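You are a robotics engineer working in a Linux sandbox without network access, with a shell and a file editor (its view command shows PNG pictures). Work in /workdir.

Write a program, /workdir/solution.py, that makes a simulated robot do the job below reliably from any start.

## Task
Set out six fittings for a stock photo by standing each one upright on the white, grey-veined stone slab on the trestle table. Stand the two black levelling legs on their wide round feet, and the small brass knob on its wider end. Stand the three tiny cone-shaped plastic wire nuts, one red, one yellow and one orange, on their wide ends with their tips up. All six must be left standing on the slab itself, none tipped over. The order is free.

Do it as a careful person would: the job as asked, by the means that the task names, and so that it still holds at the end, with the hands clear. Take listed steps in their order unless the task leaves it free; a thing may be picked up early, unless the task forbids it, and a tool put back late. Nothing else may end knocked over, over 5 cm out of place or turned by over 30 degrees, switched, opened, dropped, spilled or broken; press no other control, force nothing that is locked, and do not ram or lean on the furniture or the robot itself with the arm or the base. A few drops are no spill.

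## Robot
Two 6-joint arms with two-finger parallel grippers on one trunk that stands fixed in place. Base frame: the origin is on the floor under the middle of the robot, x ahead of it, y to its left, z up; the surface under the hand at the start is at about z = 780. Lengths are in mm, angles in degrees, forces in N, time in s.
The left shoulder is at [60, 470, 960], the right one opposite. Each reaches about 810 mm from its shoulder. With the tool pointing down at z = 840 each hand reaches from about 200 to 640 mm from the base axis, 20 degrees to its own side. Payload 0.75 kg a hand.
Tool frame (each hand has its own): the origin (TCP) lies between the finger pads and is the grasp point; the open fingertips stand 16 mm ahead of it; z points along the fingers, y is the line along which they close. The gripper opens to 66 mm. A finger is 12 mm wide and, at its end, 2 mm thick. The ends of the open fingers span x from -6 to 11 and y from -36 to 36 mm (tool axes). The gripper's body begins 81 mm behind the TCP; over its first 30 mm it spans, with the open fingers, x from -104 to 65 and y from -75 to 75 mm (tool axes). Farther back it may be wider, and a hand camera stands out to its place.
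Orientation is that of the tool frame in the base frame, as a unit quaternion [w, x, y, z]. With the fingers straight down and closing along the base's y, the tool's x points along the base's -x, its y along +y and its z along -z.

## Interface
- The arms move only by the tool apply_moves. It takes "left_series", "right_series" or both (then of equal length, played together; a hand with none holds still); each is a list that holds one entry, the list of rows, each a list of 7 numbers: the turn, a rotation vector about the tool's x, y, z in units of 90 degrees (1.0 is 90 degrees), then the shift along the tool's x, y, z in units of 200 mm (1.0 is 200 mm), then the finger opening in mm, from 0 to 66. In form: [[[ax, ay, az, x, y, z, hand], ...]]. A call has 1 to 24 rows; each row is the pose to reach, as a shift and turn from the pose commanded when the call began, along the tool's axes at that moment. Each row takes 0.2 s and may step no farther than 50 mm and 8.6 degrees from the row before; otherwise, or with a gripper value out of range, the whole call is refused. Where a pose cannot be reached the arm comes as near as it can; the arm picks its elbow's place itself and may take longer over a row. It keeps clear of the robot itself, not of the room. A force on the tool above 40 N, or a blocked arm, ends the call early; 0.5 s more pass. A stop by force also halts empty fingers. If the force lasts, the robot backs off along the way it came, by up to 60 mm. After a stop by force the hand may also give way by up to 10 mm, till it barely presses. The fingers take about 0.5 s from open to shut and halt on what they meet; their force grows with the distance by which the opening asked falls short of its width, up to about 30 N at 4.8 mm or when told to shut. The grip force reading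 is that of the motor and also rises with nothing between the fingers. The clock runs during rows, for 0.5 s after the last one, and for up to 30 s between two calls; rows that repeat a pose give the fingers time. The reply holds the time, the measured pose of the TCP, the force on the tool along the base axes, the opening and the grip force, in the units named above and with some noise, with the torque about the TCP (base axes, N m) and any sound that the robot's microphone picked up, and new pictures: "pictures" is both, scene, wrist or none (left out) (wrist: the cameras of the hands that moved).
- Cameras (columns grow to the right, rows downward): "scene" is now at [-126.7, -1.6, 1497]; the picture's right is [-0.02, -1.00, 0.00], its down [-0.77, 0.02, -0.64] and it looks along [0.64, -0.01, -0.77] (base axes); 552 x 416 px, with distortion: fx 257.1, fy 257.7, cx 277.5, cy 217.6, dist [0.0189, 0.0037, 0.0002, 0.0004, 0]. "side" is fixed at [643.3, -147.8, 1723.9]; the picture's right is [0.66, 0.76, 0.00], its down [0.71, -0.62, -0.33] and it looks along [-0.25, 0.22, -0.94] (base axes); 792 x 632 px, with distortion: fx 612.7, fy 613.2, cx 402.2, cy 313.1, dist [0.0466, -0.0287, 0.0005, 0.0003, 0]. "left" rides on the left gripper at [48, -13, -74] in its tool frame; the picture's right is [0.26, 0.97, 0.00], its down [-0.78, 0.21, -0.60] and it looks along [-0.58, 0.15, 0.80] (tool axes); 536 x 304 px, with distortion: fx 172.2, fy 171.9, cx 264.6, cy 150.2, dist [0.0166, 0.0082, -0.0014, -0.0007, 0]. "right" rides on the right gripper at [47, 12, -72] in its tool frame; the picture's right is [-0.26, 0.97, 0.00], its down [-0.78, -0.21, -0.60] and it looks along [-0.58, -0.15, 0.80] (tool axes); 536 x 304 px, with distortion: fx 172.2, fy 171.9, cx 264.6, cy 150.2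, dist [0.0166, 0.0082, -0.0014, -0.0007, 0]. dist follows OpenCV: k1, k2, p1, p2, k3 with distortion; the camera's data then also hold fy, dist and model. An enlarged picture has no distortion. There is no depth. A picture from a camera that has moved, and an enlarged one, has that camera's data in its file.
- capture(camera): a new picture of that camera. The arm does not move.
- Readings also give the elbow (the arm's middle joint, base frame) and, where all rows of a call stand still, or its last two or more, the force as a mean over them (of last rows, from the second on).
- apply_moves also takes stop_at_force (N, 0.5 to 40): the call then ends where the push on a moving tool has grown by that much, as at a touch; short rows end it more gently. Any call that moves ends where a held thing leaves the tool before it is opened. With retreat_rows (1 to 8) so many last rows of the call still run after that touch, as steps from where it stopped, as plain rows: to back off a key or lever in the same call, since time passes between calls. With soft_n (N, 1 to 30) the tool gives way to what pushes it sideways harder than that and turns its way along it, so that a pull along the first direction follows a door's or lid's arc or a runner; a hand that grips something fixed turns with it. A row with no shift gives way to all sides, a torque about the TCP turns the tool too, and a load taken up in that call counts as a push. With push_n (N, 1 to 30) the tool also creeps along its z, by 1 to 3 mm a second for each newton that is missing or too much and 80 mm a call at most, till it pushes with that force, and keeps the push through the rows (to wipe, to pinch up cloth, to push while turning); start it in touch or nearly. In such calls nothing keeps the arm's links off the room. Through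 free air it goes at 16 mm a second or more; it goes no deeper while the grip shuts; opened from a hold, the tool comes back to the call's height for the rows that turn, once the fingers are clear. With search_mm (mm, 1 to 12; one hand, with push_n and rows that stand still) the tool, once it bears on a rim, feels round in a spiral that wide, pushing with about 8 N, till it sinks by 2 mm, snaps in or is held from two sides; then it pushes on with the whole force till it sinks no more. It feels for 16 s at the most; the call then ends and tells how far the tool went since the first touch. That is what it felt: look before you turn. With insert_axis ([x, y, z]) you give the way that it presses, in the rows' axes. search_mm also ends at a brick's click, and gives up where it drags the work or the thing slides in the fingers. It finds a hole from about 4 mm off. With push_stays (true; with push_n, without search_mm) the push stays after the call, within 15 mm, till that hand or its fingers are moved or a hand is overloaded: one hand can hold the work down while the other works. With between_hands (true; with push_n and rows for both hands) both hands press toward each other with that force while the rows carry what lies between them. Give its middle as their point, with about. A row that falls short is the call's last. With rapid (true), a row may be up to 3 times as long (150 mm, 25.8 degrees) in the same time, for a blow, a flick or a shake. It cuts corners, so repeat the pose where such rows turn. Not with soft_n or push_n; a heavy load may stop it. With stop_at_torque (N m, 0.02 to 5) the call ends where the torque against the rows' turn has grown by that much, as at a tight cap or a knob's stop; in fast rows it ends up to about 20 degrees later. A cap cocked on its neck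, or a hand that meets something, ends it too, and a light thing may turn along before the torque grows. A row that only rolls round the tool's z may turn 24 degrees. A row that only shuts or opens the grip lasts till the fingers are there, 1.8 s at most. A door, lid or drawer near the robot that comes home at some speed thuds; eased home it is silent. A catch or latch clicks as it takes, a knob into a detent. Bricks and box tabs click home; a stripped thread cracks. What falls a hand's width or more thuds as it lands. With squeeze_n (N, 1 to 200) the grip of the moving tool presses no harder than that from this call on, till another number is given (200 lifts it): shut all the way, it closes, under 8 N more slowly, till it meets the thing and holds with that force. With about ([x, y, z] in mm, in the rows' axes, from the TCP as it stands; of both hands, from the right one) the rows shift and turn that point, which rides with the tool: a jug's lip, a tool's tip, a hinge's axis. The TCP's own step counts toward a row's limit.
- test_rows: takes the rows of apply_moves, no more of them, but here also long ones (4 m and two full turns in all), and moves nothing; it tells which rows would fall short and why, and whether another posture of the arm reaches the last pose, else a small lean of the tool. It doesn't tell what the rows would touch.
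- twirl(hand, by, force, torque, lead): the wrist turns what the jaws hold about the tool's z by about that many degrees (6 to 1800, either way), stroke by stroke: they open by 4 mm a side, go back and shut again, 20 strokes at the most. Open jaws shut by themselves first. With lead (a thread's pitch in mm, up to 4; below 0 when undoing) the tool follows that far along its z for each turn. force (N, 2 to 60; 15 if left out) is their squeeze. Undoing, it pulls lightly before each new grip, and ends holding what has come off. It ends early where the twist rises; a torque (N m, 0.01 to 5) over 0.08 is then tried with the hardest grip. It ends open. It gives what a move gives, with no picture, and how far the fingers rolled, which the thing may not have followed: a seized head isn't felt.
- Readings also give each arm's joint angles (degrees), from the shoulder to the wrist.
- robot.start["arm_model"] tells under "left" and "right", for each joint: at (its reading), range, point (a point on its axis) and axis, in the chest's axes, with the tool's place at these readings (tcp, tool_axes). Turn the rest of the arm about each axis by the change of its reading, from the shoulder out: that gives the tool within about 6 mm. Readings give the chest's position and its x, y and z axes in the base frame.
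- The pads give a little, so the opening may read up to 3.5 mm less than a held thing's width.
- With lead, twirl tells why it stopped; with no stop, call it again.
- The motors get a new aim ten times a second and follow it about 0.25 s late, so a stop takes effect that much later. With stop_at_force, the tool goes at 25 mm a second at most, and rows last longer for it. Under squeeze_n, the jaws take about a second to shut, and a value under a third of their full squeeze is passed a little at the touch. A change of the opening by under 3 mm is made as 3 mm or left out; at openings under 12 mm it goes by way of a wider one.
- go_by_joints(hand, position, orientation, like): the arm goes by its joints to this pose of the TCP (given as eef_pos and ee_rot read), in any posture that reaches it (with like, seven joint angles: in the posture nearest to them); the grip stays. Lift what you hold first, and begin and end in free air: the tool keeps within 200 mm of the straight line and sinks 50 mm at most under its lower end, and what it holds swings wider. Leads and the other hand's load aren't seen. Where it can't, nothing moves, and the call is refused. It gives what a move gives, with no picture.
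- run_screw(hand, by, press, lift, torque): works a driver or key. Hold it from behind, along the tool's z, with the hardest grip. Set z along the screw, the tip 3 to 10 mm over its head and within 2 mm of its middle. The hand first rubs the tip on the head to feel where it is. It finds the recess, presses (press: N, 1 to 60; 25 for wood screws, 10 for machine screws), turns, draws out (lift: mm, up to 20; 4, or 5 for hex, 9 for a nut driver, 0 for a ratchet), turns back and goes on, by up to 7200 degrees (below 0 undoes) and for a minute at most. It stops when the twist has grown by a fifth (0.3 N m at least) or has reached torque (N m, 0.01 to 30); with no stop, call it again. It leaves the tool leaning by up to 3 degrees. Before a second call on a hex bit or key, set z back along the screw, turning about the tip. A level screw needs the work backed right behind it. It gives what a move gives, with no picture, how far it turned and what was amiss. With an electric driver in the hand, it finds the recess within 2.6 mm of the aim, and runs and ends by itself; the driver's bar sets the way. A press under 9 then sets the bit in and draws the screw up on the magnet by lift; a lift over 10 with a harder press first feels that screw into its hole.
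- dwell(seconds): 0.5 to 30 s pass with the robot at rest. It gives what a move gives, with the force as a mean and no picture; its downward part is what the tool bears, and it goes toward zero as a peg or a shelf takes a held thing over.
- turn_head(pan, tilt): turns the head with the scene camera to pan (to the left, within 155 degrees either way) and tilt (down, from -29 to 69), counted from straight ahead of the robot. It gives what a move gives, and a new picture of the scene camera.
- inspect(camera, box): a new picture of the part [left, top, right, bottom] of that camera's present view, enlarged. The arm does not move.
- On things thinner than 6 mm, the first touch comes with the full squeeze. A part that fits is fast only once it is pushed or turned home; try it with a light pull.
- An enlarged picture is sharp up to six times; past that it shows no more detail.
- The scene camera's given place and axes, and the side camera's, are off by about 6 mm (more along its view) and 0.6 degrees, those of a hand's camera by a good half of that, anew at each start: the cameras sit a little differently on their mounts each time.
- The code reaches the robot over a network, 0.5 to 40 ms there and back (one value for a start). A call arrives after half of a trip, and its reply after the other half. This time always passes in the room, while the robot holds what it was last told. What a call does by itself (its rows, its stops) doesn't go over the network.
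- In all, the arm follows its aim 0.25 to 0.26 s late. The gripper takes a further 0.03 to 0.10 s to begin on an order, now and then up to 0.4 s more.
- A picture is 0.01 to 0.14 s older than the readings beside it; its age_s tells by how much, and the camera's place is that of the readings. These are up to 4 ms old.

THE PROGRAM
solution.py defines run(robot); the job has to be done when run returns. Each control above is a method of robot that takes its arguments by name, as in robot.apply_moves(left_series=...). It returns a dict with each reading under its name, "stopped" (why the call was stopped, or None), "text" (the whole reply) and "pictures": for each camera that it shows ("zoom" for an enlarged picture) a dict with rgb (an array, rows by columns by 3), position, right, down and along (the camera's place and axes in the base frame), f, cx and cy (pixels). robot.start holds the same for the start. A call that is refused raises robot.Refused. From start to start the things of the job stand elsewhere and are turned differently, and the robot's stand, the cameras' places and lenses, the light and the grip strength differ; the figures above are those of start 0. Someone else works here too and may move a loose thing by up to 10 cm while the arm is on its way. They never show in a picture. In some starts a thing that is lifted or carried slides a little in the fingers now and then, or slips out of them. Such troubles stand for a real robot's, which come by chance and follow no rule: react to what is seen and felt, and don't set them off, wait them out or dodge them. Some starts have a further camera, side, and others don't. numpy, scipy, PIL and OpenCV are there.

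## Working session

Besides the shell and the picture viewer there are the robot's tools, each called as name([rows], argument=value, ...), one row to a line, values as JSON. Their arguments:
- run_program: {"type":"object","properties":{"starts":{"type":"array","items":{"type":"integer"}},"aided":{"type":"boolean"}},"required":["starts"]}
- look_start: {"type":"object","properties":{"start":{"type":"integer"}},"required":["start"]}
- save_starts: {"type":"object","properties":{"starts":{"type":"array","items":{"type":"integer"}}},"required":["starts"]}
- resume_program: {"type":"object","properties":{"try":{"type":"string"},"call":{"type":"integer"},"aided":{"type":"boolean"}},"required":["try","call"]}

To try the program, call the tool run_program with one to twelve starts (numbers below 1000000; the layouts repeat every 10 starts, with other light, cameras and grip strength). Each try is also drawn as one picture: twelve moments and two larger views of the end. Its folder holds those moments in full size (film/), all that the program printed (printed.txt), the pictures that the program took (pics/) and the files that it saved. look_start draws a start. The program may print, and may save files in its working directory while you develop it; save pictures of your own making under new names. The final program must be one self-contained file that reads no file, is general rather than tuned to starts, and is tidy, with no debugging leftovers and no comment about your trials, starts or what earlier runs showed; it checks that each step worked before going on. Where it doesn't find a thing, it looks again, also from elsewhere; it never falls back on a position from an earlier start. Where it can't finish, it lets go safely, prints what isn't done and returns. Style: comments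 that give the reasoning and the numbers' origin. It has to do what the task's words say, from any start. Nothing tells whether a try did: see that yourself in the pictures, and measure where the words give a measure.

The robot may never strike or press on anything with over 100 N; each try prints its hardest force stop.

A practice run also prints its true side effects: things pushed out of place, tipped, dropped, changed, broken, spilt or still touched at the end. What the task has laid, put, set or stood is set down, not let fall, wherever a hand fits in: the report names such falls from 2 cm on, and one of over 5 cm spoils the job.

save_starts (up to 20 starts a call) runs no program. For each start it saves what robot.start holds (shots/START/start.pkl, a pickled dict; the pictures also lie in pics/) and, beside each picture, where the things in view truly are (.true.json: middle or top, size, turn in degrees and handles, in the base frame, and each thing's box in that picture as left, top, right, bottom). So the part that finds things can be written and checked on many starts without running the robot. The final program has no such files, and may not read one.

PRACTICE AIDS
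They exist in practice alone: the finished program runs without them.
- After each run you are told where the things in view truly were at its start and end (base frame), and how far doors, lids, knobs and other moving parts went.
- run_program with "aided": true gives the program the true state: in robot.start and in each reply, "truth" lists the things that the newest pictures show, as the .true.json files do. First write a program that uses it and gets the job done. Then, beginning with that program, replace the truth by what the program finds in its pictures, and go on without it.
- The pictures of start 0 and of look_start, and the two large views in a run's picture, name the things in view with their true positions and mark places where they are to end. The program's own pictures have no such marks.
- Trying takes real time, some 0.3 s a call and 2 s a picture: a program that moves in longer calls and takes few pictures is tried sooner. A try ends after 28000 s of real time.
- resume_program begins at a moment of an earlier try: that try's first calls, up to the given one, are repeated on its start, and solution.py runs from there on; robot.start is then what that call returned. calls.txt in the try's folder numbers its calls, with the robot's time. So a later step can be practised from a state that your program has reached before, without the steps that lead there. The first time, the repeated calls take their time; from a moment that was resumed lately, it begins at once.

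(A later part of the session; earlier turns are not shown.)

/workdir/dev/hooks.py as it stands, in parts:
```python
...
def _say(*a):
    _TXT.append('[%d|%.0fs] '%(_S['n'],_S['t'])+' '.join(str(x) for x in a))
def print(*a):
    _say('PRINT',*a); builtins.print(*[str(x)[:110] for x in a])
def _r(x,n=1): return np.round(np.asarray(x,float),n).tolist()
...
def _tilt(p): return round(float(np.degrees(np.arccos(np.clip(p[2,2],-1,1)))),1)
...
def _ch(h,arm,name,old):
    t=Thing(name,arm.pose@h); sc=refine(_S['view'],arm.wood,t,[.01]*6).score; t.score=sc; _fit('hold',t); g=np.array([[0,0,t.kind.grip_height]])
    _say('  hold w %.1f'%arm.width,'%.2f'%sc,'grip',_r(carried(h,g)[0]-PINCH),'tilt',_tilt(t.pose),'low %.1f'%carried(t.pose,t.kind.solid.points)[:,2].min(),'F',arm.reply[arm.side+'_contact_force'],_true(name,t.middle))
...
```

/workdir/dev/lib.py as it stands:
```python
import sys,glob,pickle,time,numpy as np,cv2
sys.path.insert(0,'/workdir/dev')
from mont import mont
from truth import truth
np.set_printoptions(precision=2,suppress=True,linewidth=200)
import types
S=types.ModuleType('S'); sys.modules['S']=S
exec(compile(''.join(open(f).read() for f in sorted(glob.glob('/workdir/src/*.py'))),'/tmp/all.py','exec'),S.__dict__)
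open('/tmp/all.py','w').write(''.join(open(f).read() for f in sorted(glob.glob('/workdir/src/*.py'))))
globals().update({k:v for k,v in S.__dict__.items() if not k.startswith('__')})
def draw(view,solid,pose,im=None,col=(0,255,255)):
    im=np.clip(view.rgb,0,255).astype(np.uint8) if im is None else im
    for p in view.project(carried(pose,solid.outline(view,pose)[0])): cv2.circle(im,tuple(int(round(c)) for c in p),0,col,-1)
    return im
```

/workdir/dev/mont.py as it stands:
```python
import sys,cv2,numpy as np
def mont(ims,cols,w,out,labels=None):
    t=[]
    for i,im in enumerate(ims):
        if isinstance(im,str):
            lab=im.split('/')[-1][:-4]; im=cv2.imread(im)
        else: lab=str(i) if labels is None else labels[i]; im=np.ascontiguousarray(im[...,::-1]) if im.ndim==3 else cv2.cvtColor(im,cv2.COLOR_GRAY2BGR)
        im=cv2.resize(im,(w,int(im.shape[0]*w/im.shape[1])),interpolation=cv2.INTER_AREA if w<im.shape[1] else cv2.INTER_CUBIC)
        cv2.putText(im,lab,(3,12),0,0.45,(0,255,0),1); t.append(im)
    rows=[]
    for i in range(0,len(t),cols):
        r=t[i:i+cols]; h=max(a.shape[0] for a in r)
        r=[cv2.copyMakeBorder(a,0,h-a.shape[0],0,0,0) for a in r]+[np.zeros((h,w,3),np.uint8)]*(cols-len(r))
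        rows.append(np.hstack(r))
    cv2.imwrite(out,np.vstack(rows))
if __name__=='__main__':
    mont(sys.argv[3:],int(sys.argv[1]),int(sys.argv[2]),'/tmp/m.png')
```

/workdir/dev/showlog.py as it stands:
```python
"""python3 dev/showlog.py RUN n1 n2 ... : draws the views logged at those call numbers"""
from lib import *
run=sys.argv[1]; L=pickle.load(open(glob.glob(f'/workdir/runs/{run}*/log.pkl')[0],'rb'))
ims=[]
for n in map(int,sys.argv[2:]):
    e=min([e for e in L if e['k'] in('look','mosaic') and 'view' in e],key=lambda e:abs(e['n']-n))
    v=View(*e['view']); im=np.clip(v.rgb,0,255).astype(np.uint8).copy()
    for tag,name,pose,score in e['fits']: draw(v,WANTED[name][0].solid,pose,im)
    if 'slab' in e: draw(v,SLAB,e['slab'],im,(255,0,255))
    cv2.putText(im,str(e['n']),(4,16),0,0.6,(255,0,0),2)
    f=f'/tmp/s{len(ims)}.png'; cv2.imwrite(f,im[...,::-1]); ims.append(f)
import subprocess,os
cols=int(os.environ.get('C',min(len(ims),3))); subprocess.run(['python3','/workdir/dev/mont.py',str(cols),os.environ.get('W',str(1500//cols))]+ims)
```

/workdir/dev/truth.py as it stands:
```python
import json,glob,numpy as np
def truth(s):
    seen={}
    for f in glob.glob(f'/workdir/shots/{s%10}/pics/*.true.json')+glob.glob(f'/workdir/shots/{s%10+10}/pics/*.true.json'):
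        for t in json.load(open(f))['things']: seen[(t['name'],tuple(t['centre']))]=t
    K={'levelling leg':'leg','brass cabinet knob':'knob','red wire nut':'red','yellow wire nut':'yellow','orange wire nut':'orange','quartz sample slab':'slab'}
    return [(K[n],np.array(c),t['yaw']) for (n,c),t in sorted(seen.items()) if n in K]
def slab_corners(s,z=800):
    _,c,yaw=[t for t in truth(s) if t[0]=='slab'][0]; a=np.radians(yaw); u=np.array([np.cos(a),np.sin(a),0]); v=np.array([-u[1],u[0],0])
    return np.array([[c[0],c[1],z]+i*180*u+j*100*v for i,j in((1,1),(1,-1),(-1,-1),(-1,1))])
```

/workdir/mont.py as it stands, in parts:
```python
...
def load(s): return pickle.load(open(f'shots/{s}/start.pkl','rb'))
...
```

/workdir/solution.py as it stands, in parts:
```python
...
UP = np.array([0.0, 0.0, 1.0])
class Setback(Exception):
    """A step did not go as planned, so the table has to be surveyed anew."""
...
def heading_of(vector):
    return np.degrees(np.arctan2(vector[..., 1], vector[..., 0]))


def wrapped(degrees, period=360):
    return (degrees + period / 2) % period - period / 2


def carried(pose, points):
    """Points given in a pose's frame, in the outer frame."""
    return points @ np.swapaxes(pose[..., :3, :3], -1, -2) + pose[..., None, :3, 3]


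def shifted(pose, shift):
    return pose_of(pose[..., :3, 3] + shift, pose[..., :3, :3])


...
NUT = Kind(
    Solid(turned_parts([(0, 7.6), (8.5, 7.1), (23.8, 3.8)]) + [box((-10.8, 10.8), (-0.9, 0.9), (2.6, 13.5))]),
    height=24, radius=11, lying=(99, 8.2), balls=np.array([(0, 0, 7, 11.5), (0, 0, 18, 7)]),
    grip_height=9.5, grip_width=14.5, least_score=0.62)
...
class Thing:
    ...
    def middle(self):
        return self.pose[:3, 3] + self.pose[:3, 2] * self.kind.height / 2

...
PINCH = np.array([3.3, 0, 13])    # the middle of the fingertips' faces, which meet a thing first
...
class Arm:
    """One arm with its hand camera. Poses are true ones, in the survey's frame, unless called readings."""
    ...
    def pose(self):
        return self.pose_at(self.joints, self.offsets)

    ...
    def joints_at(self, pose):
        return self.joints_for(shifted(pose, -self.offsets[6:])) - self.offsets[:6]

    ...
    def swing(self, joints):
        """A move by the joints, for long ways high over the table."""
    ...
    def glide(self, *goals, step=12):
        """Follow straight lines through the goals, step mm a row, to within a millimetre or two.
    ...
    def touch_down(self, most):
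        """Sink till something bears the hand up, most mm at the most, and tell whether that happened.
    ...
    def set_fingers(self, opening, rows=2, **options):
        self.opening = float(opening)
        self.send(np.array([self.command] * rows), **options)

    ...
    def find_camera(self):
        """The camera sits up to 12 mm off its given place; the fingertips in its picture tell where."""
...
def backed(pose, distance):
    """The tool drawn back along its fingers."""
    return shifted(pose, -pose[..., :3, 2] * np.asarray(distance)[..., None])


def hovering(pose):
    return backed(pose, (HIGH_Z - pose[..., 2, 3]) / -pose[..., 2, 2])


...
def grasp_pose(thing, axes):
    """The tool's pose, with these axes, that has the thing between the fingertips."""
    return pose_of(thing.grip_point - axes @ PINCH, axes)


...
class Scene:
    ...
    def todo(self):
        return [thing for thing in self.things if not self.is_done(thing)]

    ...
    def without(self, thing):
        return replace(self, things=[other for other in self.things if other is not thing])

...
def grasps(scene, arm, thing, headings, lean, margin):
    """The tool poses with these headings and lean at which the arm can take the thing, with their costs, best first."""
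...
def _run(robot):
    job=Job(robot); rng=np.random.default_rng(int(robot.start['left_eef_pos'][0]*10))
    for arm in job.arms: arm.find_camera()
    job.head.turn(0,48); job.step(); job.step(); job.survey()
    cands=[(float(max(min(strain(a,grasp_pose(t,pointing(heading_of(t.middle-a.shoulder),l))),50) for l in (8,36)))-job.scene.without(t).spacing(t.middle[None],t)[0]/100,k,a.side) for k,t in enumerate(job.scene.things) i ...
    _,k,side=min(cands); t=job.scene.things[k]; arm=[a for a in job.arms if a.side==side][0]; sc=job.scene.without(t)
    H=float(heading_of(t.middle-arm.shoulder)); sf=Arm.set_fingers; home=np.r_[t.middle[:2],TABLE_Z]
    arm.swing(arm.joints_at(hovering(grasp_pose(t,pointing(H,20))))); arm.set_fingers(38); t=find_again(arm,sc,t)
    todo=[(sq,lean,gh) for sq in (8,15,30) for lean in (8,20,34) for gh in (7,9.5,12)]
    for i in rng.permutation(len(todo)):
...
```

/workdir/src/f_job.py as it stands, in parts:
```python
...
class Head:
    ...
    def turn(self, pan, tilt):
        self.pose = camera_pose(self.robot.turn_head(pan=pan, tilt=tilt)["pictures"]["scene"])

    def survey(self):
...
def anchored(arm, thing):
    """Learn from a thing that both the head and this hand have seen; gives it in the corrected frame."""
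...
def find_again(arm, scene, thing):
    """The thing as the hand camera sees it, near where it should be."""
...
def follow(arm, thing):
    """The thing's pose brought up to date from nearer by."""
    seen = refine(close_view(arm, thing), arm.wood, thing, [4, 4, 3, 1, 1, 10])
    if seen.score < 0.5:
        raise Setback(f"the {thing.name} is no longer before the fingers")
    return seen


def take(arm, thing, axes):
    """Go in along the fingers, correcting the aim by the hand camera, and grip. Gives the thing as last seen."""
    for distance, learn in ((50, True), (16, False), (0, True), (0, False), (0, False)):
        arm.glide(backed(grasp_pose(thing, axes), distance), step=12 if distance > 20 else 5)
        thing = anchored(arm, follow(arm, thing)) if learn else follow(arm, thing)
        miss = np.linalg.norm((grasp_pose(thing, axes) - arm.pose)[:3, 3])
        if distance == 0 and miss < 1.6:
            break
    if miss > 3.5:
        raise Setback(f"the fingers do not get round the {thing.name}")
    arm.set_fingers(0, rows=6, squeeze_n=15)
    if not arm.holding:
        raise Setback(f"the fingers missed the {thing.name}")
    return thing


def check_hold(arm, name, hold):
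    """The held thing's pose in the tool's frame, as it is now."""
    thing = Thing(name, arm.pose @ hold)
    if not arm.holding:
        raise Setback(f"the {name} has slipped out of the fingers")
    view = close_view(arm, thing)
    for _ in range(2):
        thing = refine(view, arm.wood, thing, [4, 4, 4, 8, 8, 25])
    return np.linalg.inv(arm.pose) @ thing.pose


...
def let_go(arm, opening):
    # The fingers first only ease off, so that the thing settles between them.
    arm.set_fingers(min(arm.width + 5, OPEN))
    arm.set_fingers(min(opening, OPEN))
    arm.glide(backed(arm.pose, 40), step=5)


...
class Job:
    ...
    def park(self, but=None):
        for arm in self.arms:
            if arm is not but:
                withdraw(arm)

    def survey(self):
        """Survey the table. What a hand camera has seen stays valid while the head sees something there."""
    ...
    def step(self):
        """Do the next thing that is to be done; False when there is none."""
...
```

```bash
cd /workdir && for s in 0 1 5; do echo == $s; grep -E "EXP|STOP|SOUND" runs/016_start$s/log.txt | cut -c1-170; done; tail -22 runs/016_start5/log.txt | cut -c1-200
```

```text
== 0
[52|47s] EXP sq 30 lean 20 gh 7 wing 85 w 10.9 10.9 F 29.8 at [-0.2, 0.2, 0.6] carry [0.2, -0.6, -0.8] tilt 1.7
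[77|79s] EXP sq 8 lean 20 gh 7 wing 85 w 11.4 11.2 F 9.5 at [-0.3, -0.8, 0.5] carry [0.9, 1.2, -0.1] tilt 2.3
[106|110s] EXP sq 15 lean 34 gh 9.5 wing -86 w 10.3 10.3 F 16.1 at [0.5, -0.0, 1.1] carry [1.1, -0.5, -2.3] tilt 1.2
[131|139s] EXP sq 15 lean 8 gh 7 wing -89 w 11.4 11.4 F 13.2 at [0.4, -0.5, -0.8] carry [-0.2, 0.4, -0.1] tilt 1.2
[157|171s] EXP sq 8 lean 34 gh 7 wing 80 w 12.2 12.2 F 8.8 at [0.0, -1.0, 0.8] carry [-3.3, 1.3, 4.8] tilt 1.9
[185|203s] EXP sq 8 lean 34 gh 9.5 wing -77 w 10.9 10.9 F 7.9 at [0.6, -0.1, 0.9] carry [-0.2, 0.4, -0.6] tilt 0.5
[210|230s] EXP sq 30 lean 20 gh 9.5 wing 82 w 10.0 9.9 F 29.9 at [-0.0, 0.5, 0.1] carry [0.1, -0.7, 0.3] tilt 3.7
[235|259s] EXP sq 8 lean 8 gh 7 wing 89 w 10.9 10.3 F 10.6 at [-0.2, -1.2, 1.5] carry [0.4, 1.2, 0.8] tilt 1.8
[263|290s] EXP sq 8 lean 8 gh 9.5 wing -77 w 10.3 10.3 F 10.3 at [0.3, -1.4, 0.1] carry [-0.3, 1.4, -0.5] tilt 1.2
[286|316s] STOPPED stopped in row 1 (left hand): the held thing left the tool; the commanded pose is now the measured one
[287|316s] EXP sq 15 lean 8 gh 9.5 wing -88 FAIL stopped in row 1 (left hand): the held thing left 
[301|331s] EXP sq 8 lean 34 gh 12 wing 0 FAIL the fingers do not get round the yellow wire nut
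== 1
[40|31s] EXP skip
[40|31s] EXP skip
[40|31s] EXP skip
[40|31s] EXP skip
[40|31s] EXP skip
[40|31s] EXP skip
[40|31s] EXP skip
[40|31s] EXP skip
[40|31s] EXP skip
[40|31s] EXP skip
[40|31s] EXP skip
[40|31s] EXP skip
[40|31s] EXP skip
[40|31s] EXP skip
[40|31s] EXP skip
[40|31s] EXP skip
[40|31s] EXP skip
[40|31s] EXP skip
[40|31s] EXP skip
[40|31s] EXP skip
[40|31s] EXP skip
[40|31s] EXP skip
[40|31s] EXP skip
[40|31s] EXP skip
[40|31s] EXP skip
[40|31s] EXP skip
[40|31s] EXP skip
== 5
[52|49s] EXP sq 8 lean 8 gh 7 wing -88 w 11.7 11.7 F 7.1 at [-0.4, 0.5, -1.2] carry [0.1, 0.7, -0.3] tilt 1.1
[80|83s] EXP sq 8 lean 20 gh 12 wing -84 w 9.9 9.9 F 7.6 at [-0.4, -0.5, 0.8] carry [0.3, 1.6, -0.6] tilt 0.5
[106|112s] EXP sq 30 lean 20 gh 7 wing 83 w 10.7 10.7 F 22.6 at [0.1, -0.6, 1.4] carry [-0.4, 1.1, -0.2] tilt 1.7
[132|141s] EXP sq 30 lean 8 gh 9.5 wing 82 w 9.9 9.9 F 23.4 at [0.0, 0.6, 0.7] carry [-0.1, 0.3, -0.1] tilt 1.9
[162|173s] EXP sq 15 lean 34 gh 12 wing -79 w 9.9 9.4 F 14.1 at [-0.7, -0.9, 1.7] carry [1.1, 0.9, -0.1] tilt 4.1
[188|206s] EXP sq 8 lean 20 gh 9.5 wing 58 w 11.2 11.2 F 6.9 at [-0.3, -1.1, -0.5] carry [2.2, 2.3, -0.9] tilt 2.6
[218|238s] EXP sq 30 lean 8 gh 12 wing -59 w 8.6 8.6 F 23.2 at [0.2, -0.7, 1.8] carry [0.0, 1.3, -0.3] tilt 0.7
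[247|271s] EXP sq 15 lean 8 gh 9.5 wing 68 w 9.6 9.6 F 13.9 at [0.6, -0.2, 2.2] carry [0.8, 1.2, -0.6] tilt 1.8
[278|303s] EXP sq 30 lean 34 gh 7 wing -79 w 10.9 10.9 F 23.2 at [-0.2, -0.9, 1.8] carry [-0.4, 1.8, -0.1] tilt 1.0
[308|336s] EXP sq 30 lean 34 gh 9.5 wing 66 w 10.7 10.7 F 23.1 at [-0.2, -0.1, 1.4] carry [-1.4, 0.5, -1.2] tilt 3.6
[338|369s] EXP sq 15 lean 20 gh 12 wing -72 w 9.1 9.1 F 13.7 at [0.5, -0.7, 1.9] carry [0.4, 1.3, -0.2] tilt 2.1
[368|399s] EXP sq 30 lean 20 gh 9.5 wing -76 w 9.9 9.9 F 22.8 at [0.5, -0.7, 1.1] carry [0.5, 1.5, -0.4] tilt 2.1
[398|432s] EXP sq 8 lean 20 gh 7 wing 78 w 11.2 10.9 F 9.8 at [-0.6, -1.3, 1.0] carry [0.0, 2.3, 0.4] tilt 1.4
[426|464s] EXP sq 8 lean 8 gh 9.5 wing -77 w 10.4 10.4 F 7.1 at [-0.5, -1.2, 0.8] carry [0.4, 1.9, -0.2] tilt 2.7
[454|489s] EXP sq 15 lean 8 gh 7 wing 0 FAIL the fingers do not get round the orange wire nut
[472|512s] EXP sq 8 lean 34 gh 12 wing 72 w 9.6 9.6 F 9.4 at [-0.3, -2.1, 2.5] carry [0.4, 2.9, -0.5] tilt 1.0
[502|545s] EXP sq 8 lean 34 gh 9.5 wing 67 w 10.7 10.7 F 6.6 at [-1.1, -1.5, 2.1] carry [-0.2, 2.5, 0.0] tilt 1.5
[532|578s] EXP sq 15 lean 20 gh 7 wing -59 w 10.9 10.4 F 13.5 at [-1.9, -1.5, 2.6] carry [3.7, 2.4, -3.9] tilt 4.1
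[559|611s] EXP sq 15 lean 20 gh 9.5 wing 70 w 10.1 10.1 F 13.4 at [-0.9, -1.6, 1.5] carry [-0.4, 2.9, -0.2] tilt 2.0
[586|639s] EXP sq 8 lean 8 gh 12 wing 0 FAIL the fingers do not get round the orange wire nut
[604|659s] EXP sq 30 lean 8 gh 7 wing -79 w 10.4 10.4 F 23.0 at [-0.2, -2.3, 1.4] carry [-0.2, 3.1, -0.0] tilt 2.3
[634|689s] STOPPED stopped in row 3 (right hand): the held thing left the tool; the commanded pose is now the measured one
[634|689s] SOUND heard: thud
[635|690s] EXP sq 30 lean 20 gh 12 wing 84 FAIL stopped in row 3 (right hand): the held thing left
[639|694s] EXP sq 30 lean 34 gh 12 wing 0 FAIL the orange wire nut is not where it was
[598|651s]   follow [-0.1, 0.0, 0.1] 0.95 miss [-0.1, -1.5, 0.7] z 779.2 wing -79
[600|652s]   follow [-0.0, -0.0, -0.0] 0.96 miss [0.1, -1.9, 1.4] z 779.2 wing -79
[601|654s]   fingers 0 -> 10.4 23.0
[604|659s]   hold w 10.4 0.94 grip [-0.4, 0.8, 1.4] tilt 2.3 low 806.7 F [-2.6, -5.5, -1.3] TRUE [298.0, 60.0, 820.0] yaw -128.0 tilt 1 z [808.0, 832.0]
[604|659s] EXP sq 30 lean 8 gh 7 wing -79 w 10.4 10.4 F 23.0 at [-0.2, -2.3, 1.4] carry [-0.2, 3.1, -0.0] tilt 2.3
[616|669s]   touch True z 802.2
[617|669s]   hold w 10.4 0.98 grip [-0.4, 1.0, 1.3] tilt 3.5 low 780.2 F [-2.7, -8.6, -2.4] TRUE [302.0, 58.0, 794.0] yaw -116.0 tilt 2 z [781.0, 806.0]
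[618|671s]   fingers 15 -> 15.3 0.1
[619|672s]   fingers 38 -> 38.5 0.2
[622|676s]   again ora raw [-0.8, -2.1, -1.0] [-0.8, -2.1, -1.0] 0.98 tilt 0.3 TRUE [301.0, 57.0, 792.0] yaw -118.0 tilt 0 z [780.0, 804.0]
[624|678s]   follow [-0.2, 0.3, 0.5] 0.99 miss [-0.5, -1.5, 52.0] z 780.1 wing 84
[626|681s]   follow [-0.0, 0.0, -0.3] 0.98 miss [-0.4, -1.7, 18.6] z 779.8 wing 84
[628|683s]   follow [-0.2, 0.3, -0.4] 0.97 miss [0.6, -1.7, 3.5] z 779.4 wing 84
[630|684s]   follow [0.1, 0.0, 0.0] 0.97 miss [1.1, -2.6, 3.4] z 779.4 wing 84
[632|685s]   follow [-0.2, 0.3, -0.0] 0.97 miss [-1.7, -1.3, 1.5] z 779.3 wing 84
[633|687s]   fingers 0 -> 7.5 23.2
[634|689s] STOPPED stopped in row 3 (right hand): the held thing left the tool; the commanded pose is now the measured one
[634|689s] SOUND heard: thud
[635|690s] EXP sq 30 lean 20 gh 12 wing 84 FAIL stopped in row 3 (right hand): the held thing left
[637|693s]   fingers 38 -> 38.0 0.0
[639|694s] EXP sq 30 lean 34 gh 12 wing 0 FAIL the orange wire nut is not where it was
[641|698s]   fingers 38 -> 38.0 0.0
```

```bash
cd /workdir && grep -A14 -E "^\[(27[0-9]|28[0-9])\|" runs/016_start0/log.txt | cut -c1-200 | head -40; python3 dev/showlog.py 016_start5 622 632 636 638; tail -12 runs/016_start5/calls.txt | cut -c1-200
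```

```text
[271|297s]   touch True z 802.8
[272|297s]   hold w 10.3 0.89 grip [-0.2, -0.2, -0.6] tilt 0.8 low 780.4 F [-0.3, 0.4, -1.6] TRUE [437.0, 21.0, 792.0] yaw 129.0 tilt 0 z [780.0, 804.0]
[273|298s]   fingers 15 -> 15.4 0.0
[274|299s]   fingers 38 -> 38.4 0.1
[277|304s]   again yel raw [0.9, 0.5, -0.8] [0.9, 0.5, -0.8] 0.97 tilt 0.2 TRUE [437.0, 21.0, 792.0] yaw 129.0 tilt 0 z [780.0, 804.0]
[279|305s]   follow [-0.3, -0.0, 0.6] 0.98 miss [1.5, -0.2, 49.2] z 780.4 wing -89
[281|308s]   follow [-0.3, -0.0, -0.1] 0.96 miss [0.4, -0.4, 14.9] z 780.3 wing -89
[283|309s]   follow [-0.1, -0.0, -0.2] 0.96 miss [0.6, -0.6, 0.3] z 780.2 wing -88
[284|313s]   fingers 0 -> 9.4 16.7
[286|316s] STOPPED stopped in row 1 (left hand): the held thing left the tool; the commanded pose is now the measured one
[287|316s] EXP sq 15 lean 8 gh 9.5 wing -88 FAIL stopped in row 1 (left hand): the held thing left 
[289|319s]   fingers 38 -> 37.9 0.0
[291|322s]   again yel raw [29.1, 13.3, -9.5] [29.1, 13.3, -9.5] 0.91 tilt 99.0 TRUE [465.0, 37.0, 785.0] yaw 164.0 tilt 99 z [776.0, 793.0]
[293|324s]   follow [-0.2, -0.2, 0.3] 0.92 miss [-0.6, 1.5, 50.0] z 784.9 wing -44
[295|326s]   follow [1.2, -3.0, -1.7] 0.87 miss [-1.6, -0.4, 19.5] z 783.2 wing -46
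[297|328s]   follow [0.2, -0.4, 0.2] 0.79 miss [2.6, -1.9, 3.5] z 783.5 wing -46
[299|330s]   follow [-0.1, -0.1, -0.3] 0.81 miss [4.1, -2.7, 3.3] z 783.2 wing -47
[301|331s]   follow [-0.0, 0.2, 0.1] 0.81 miss [3.5, -1.7, 2.4] z 783.4 wing -47
[301|331s] EXP sq 8 lean 34 gh 12 wing 0 FAIL the fingers do not get round the yellow wire nut
[303|334s]   fingers 38 -> 37.9 0.0
630 684.1 s inspect
631 685.2 s apply_moves
632 685.2 s inspect
633 687.4 s apply_moves
634 688.9 s apply_moves
635 689.7 s go_by_joints
636 691.6 s apply_moves
637 692.7 s apply_moves
638 694.5 s apply_moves
639 694.6 s inspect
640 696.8 s apply_moves
641 697.7 s apply_moves
```

View /tmp/m.png

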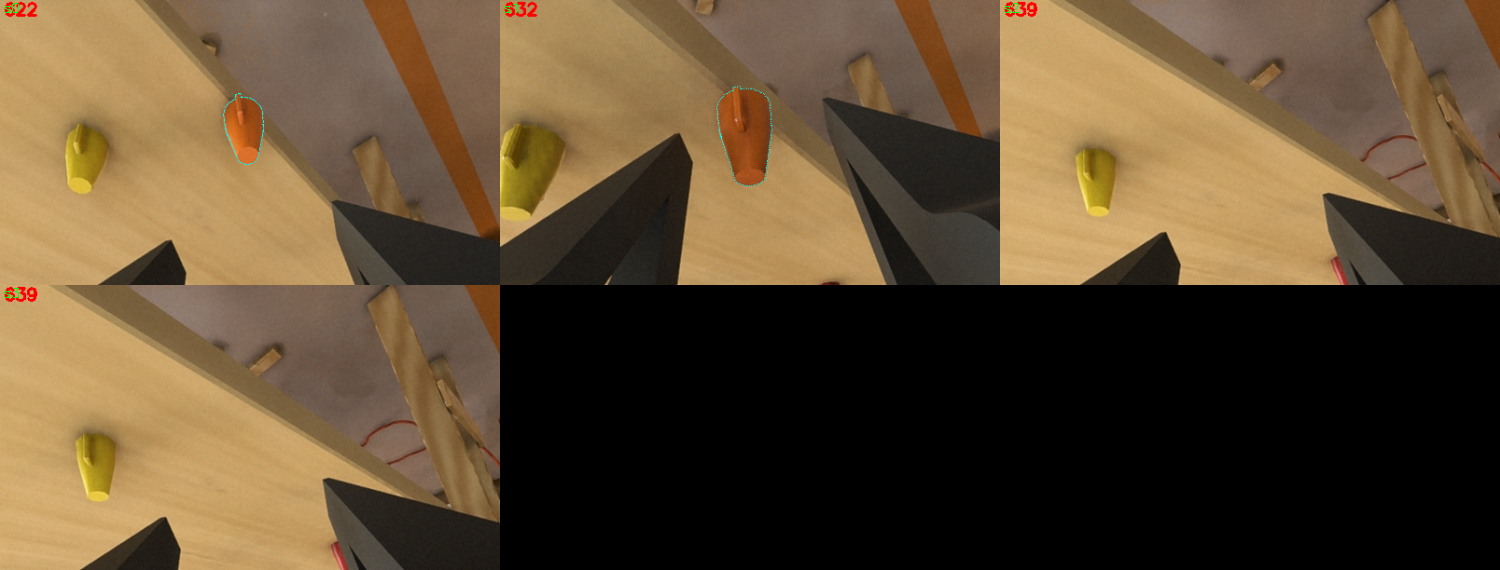

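View /workdir/runs/016_start5/film.png

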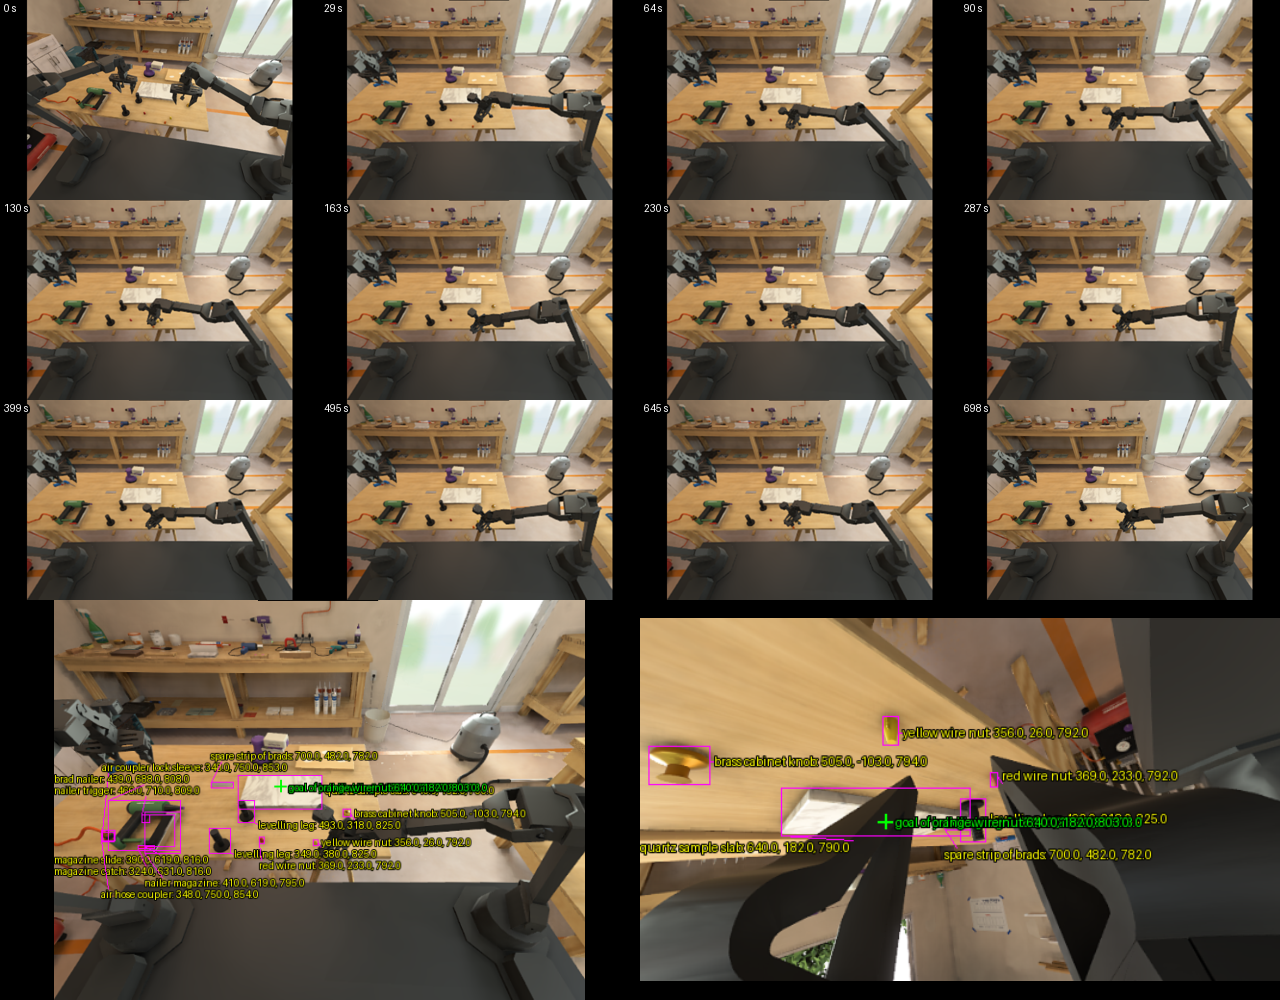

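```bash
cd /workdir && cat > /tmp/q.py <<'E'
import sys; sys.path.insert(0,'dev')
from lib import *
for f in sorted(glob.glob('runs/0*/log.pkl')):
    L=pickle.load(open(f,'rb')); C=[e for e in L if isinstance(e,dict) and e.get('k')=='call']
    for i,e in enumerate(C):
        if e['rep'].get('stopped'):
            side='left' if 'left hand' in e['rep']['stopped'] else 'right'
            print(f[5:-8],side,e['rep']['stopped'][:18])
            for c in C[i-3:i+1]:
                r=c['rep']; print('    ',c['n'],r['t'],len(c['kw'].get(side+'_series',[[]])[0]),c['kw'].get('squeeze_n'),r[side+'_eef_pos'],'w',r[side+'_gripper_width'],'F',r[side+'_gripper_force'],r[side+'_contact_force'])
E
python3 /tmp/q.py
```

```text
009_start1 left stopped in row 4 (
     82 85.0 10 None [424.8, 78.5, 818.1] w 38.0 F 0.1 [6.2, -6.1, -0.4]
     84 86.8 6 None [419.8, 75.7, 800.6] w 38.0 F 0.0 [-3.6, 4.2, -2.1]
     86 90.0 6 15 [420.3, 75.0, 801.6] w 9.9 F 13.3 [-2.8, 3.8, 0.4]
     87 91.7 9 None [421.2, 75.1, 821.3] w 0.0 F 10.5 [-5.1, 5.5, -0.6]
009_start2 left stopped in row 4 (
     274 291.1 6 None [333.0, -47.5, 805.9] w 38.2 F 0.0 [-1.9, 2.6, -3.4]
     276 292.2 3 None [334.3, -47.4, 806.6] w 38.2 F 0.1 [-1.7, 1.9, -2.0]
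     278 295.4 6 15 [335.2, -49.2, 809.3] w 8.4 F 20.3 [-2.1, 4.4, -1.2]
     279 297.2 9 None [336.4, -49.8, 828.4] w 0.0 F 25.8 [6.5, -12.4, 1.1]
009_start3 left stopped in row 5 (
     185 193.7 6 None [322.0, 36.9, 807.1] w 38.3 F 0.1 [-2.8, 3.1, -2.5]
     187 194.8 3 None [323.1, 36.7, 807.1] w 38.3 F 0.1 [0.2, -1.6, -1.2]
     189 198.0 6 15 [323.7, 36.5, 807.5] w 9.3 F 19.1 [-0.2, -1.0, 1.8]
     190 199.8 9 None [324.1, 36.1, 830.8] w 0.0 F 8.1 [-5.0, 7.6, -1.8]
009_start3 left stopped in row 3 (
     310 334.7 6 None [435.9, -111.7, 806.3] w 38.6 F 0.0 [0.8, -1.3, 0.3]
     312 336.0 3 None [435.7, -111.6, 806.4] w 38.6 F 0.1 [4.3, -7.5, -0.5]
     314 337.1 3 None [436.1, -112.4, 806.9] w 38.6 F 0.1 [2.4, -4.2, -1.6]
     316 339.7 6 15 [435.7, -112.6, 806.6] w 0.0 F 26.0 [2.2, -2.1, -1.2]
009_start5 left stopped in row 5 (
     165 173.6 9 None [302.7, 64.0, 821.9] w 38.0 F 0.1 [-3.8, 6.2, -1.9]
     167 175.3 6 None [306.4, 59.9, 806.2] w 38.0 F 0.1 [-1.2, 2.3, -3.2]
     169 178.3 6 15 [307.7, 59.4, 807.1] w 10.1 F 13.5 [1.5, -4.4, -1.2]
     170 180.2 9 None [308.1, 59.5, 829.8] w 0.0 F 0.1 [-2.1, 3.4, -1.2]
015_start0 left stopped in row 5 (
     45 36.3 9 None [462.6, 129.7, 820.1] w 37.9 F 0.1 [8.4, -8.8, -1.5]
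     47 38.1 6 None [463.0, 128.7, 804.9] w 37.9 F 0.0 [-5.6, 4.2, -2.4]
     49 42.5 9 5 [463.9, 129.1, 805.5] w 9.9 F 11.9 [4.8, -4.3, -1.0]
     51 44.7 7 None [464.0, 129.3, 834.1] w 0.0 F 2.4 [1.1, 0.0, 0.3]
016_start0 left stopped in row 1 (
     282 309.1 5 None [436.3, 17.8, 804.6] w 38.4 F 0.1 [7.8, -9.8, -2.3]
     284 312.8 7 15 [436.4, 17.9, 806.3] w 9.4 F 16.7 [-5.2, 6.3, -0.1]
     285 314.7 7 None [437.8, 16.6, 834.0] w 4.3 F 14.4 [2.7, -2.6, -0.9]
     286 315.5 12 None [436.6, 18.0, 832.7] w 0.0 F 23.6 [-14.5, 15.1, -1.9]
016_start5 right stopped in row 3 (
     629 684.0 3 None [297.5, 55.4, 807.4] w 38.5 F 0.1 [0.2, 1.1, -2.3]
     631 685.2 3 None [297.8, 53.4, 804.7] w 38.5 F 0.0 [-3.6, -9.5, -2.8]
     633 687.4 7 30 [297.1, 56.0, 809.7] w 7.5 F 23.2 [-0.2, 1.0, -0.6]
     634 688.9 7 None [296.3, 58.3, 829.6] w 0.0 F 16.2 [-2.8, -4.7, -0.3]
```

```bash
cd /workdir && python3 - <<'E'
p='src/f_job.py'; s=open(p).read()
old=s[s.index('def take('):s.index('def check_hold')]
new='''def take(arm, thing, axes):
    """Go in along the fingers, correcting the aim by the hand camera, and grip. Gives the thing as last seen."""
    beyond = np.zeros(3)    # where friction holds the arm short of its goal, the next try aims that much beyond it
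    for distance, learn in ((50, True), (16, False), (0, True), (0, False), (0, False), (0, False)):
        goal = backed(grasp_pose(thing, axes), distance)
        arm.glide(shifted(goal, beyond), step=12 if distance > 20 else 5)
        beyond += np.clip((goal - arm.pose)[:3, 3], -3, 3) * (0.7 if distance < 20 else 0)
        thing = anchored(arm, follow(arm, thing)) if learn else follow(arm, thing)
        miss = np.linalg.norm((grasp_pose(thing, axes) - arm.pose)[:3, 3])
        if distance == 0 and miss < 1.3:
            break
    if miss > 3:
        raise Setback(f"the fingers do not get round the {thing.name}")
    arm.set_fingers(0, rows=6, squeeze_n=15)
    if not arm.holding:
        raise Setback(f"the fingers missed the {thing.name}")
    return thing


'''
s=s.replace(old,new); open(p,'w').write(s)
E
cat > dev/exp_grip.py <<'E'

def _run(robot):
    job=Job(robot); rng=np.random.default_rng(int(robot.start['left_eef_pos'][0]*10))
    for arm in job.arms: arm.find_camera()
    job.head.turn(0,48); job.step(); job.step(); job.survey()
    sf=Arm.set_fingers; todo=[(sq,lean,c) for sq in (5,9,15) for lean in (8,20,34) for c in (1,2.5,4.5)]; todo=[todo[i] for i in rng.permutation(len(todo))]; Z={}
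    def f(self,o,rows=2,**kw):
        if 'squeeze_n' in kw: kw['squeeze_n']=Z['sq']; rows=7; Z['z']=self.pose[2,3]
        return sf(self,o,rows,**kw)
    Arm.set_fingers=f
    def options(sc,arm,t,lean):
        H=float(heading_of(t.middle-arm.shoulder)); return grasps(sc,arm,t,H+np.arange(-80,81,10),lean,5)
    cands=sorted((-sum(bool(options(job.scene,a,t,l)) for l in (8,20,34))+rng.random()*.5,k,i) for k,t in enumerate(job.scene.things) if t.kind is NUT and t.middle[0]>335 for i,a in enumerate(job.arms))
    dead=set()
    for _,k,i in cands[:4]:
        if k in dead or not todo: continue
        t=job.scene.things[k]; arm=job.arms[i]; sc=job.scene.without(t); job.park(); side=arm.side
        try:
            g=(options(sc,arm,t,20) or options(sc,arm,t,8) or options(sc,arm,t,34))[0][1]; arm.swing(arm.joints_at(hovering(g))); arm.set_fingers(38); t=find_again(arm,sc,t)
        except (Setback,IndexError): continue
        for item in list(todo):
            sq,lean,c=item; Z['sq']=sq; gh=c+5.05*np.sin(np.radians(lean))+3*np.cos(np.radians(lean)); object.__setattr__(NUT,'grip_height',gh); wing=0
            o=options(sc,arm,t,lean)
            if not o: continue
            todo.remove(item); tag='EXP sq %d lean %d c %.1f'%item
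            try:
                ax=o[rng.integers(min(len(o),4))][1][:3,:3]
                arm.glide(backed(grasp_pose(t,ax),60)); t=follow(arm,replace(t,surveyed=None)); t=take(arm,t,ax); w0=arm.width; F=arm.reply[side+'_gripper_force']
                hold=np.linalg.inv(arm.pose)@t.pose; g=np.array([[0,0,gh]]); g0=carried(hold,g)[0]; wing=wrapped(heading_of(t.pose[:3,0])-heading_of(arm.pose[:3,1]),180)
                p=arm.pose; tag+=' wing %d rise %.1f w %.1f F %.1f at %s'%(wing,p[2,3]-Z['z'],w0,F,_r(g0-PINCH))
                arm.glide(shifted(p,14*UP),step=4); sf(arm,0,15); hold=check_hold(arm,t.name,hold); g2=carried(hold,g)[0]
                _say(tag,'w2',arm.width,'carry',_r(g2-g0),'tilt',_tilt(arm.pose@hold))
                arm.glide(shifted(p,-2*UP),step=4); t=Thing(t.name,arm.pose@hold); let_go(arm,38); t=find_again(arm,sc,t)
            except Setback as s:
                _say(tag,'FAIL',str(s)[:50])
                try:
                    if arm.holding: arm.touch_down(60); let_go(arm,38)
                    else: arm.glide(backed(arm.pose,50)); arm.set_fingers(38)
                    t=find_again(arm,sc,t)
                except Setback: dead.add(k); break
            if not t.upright or t.middle[0]<330: dead.add(k); break
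E
cat src/*.py dev/hooks.py dev/exp_grip.py > solution.py; python3 -c "import solution"
```

```text
(no output)
```

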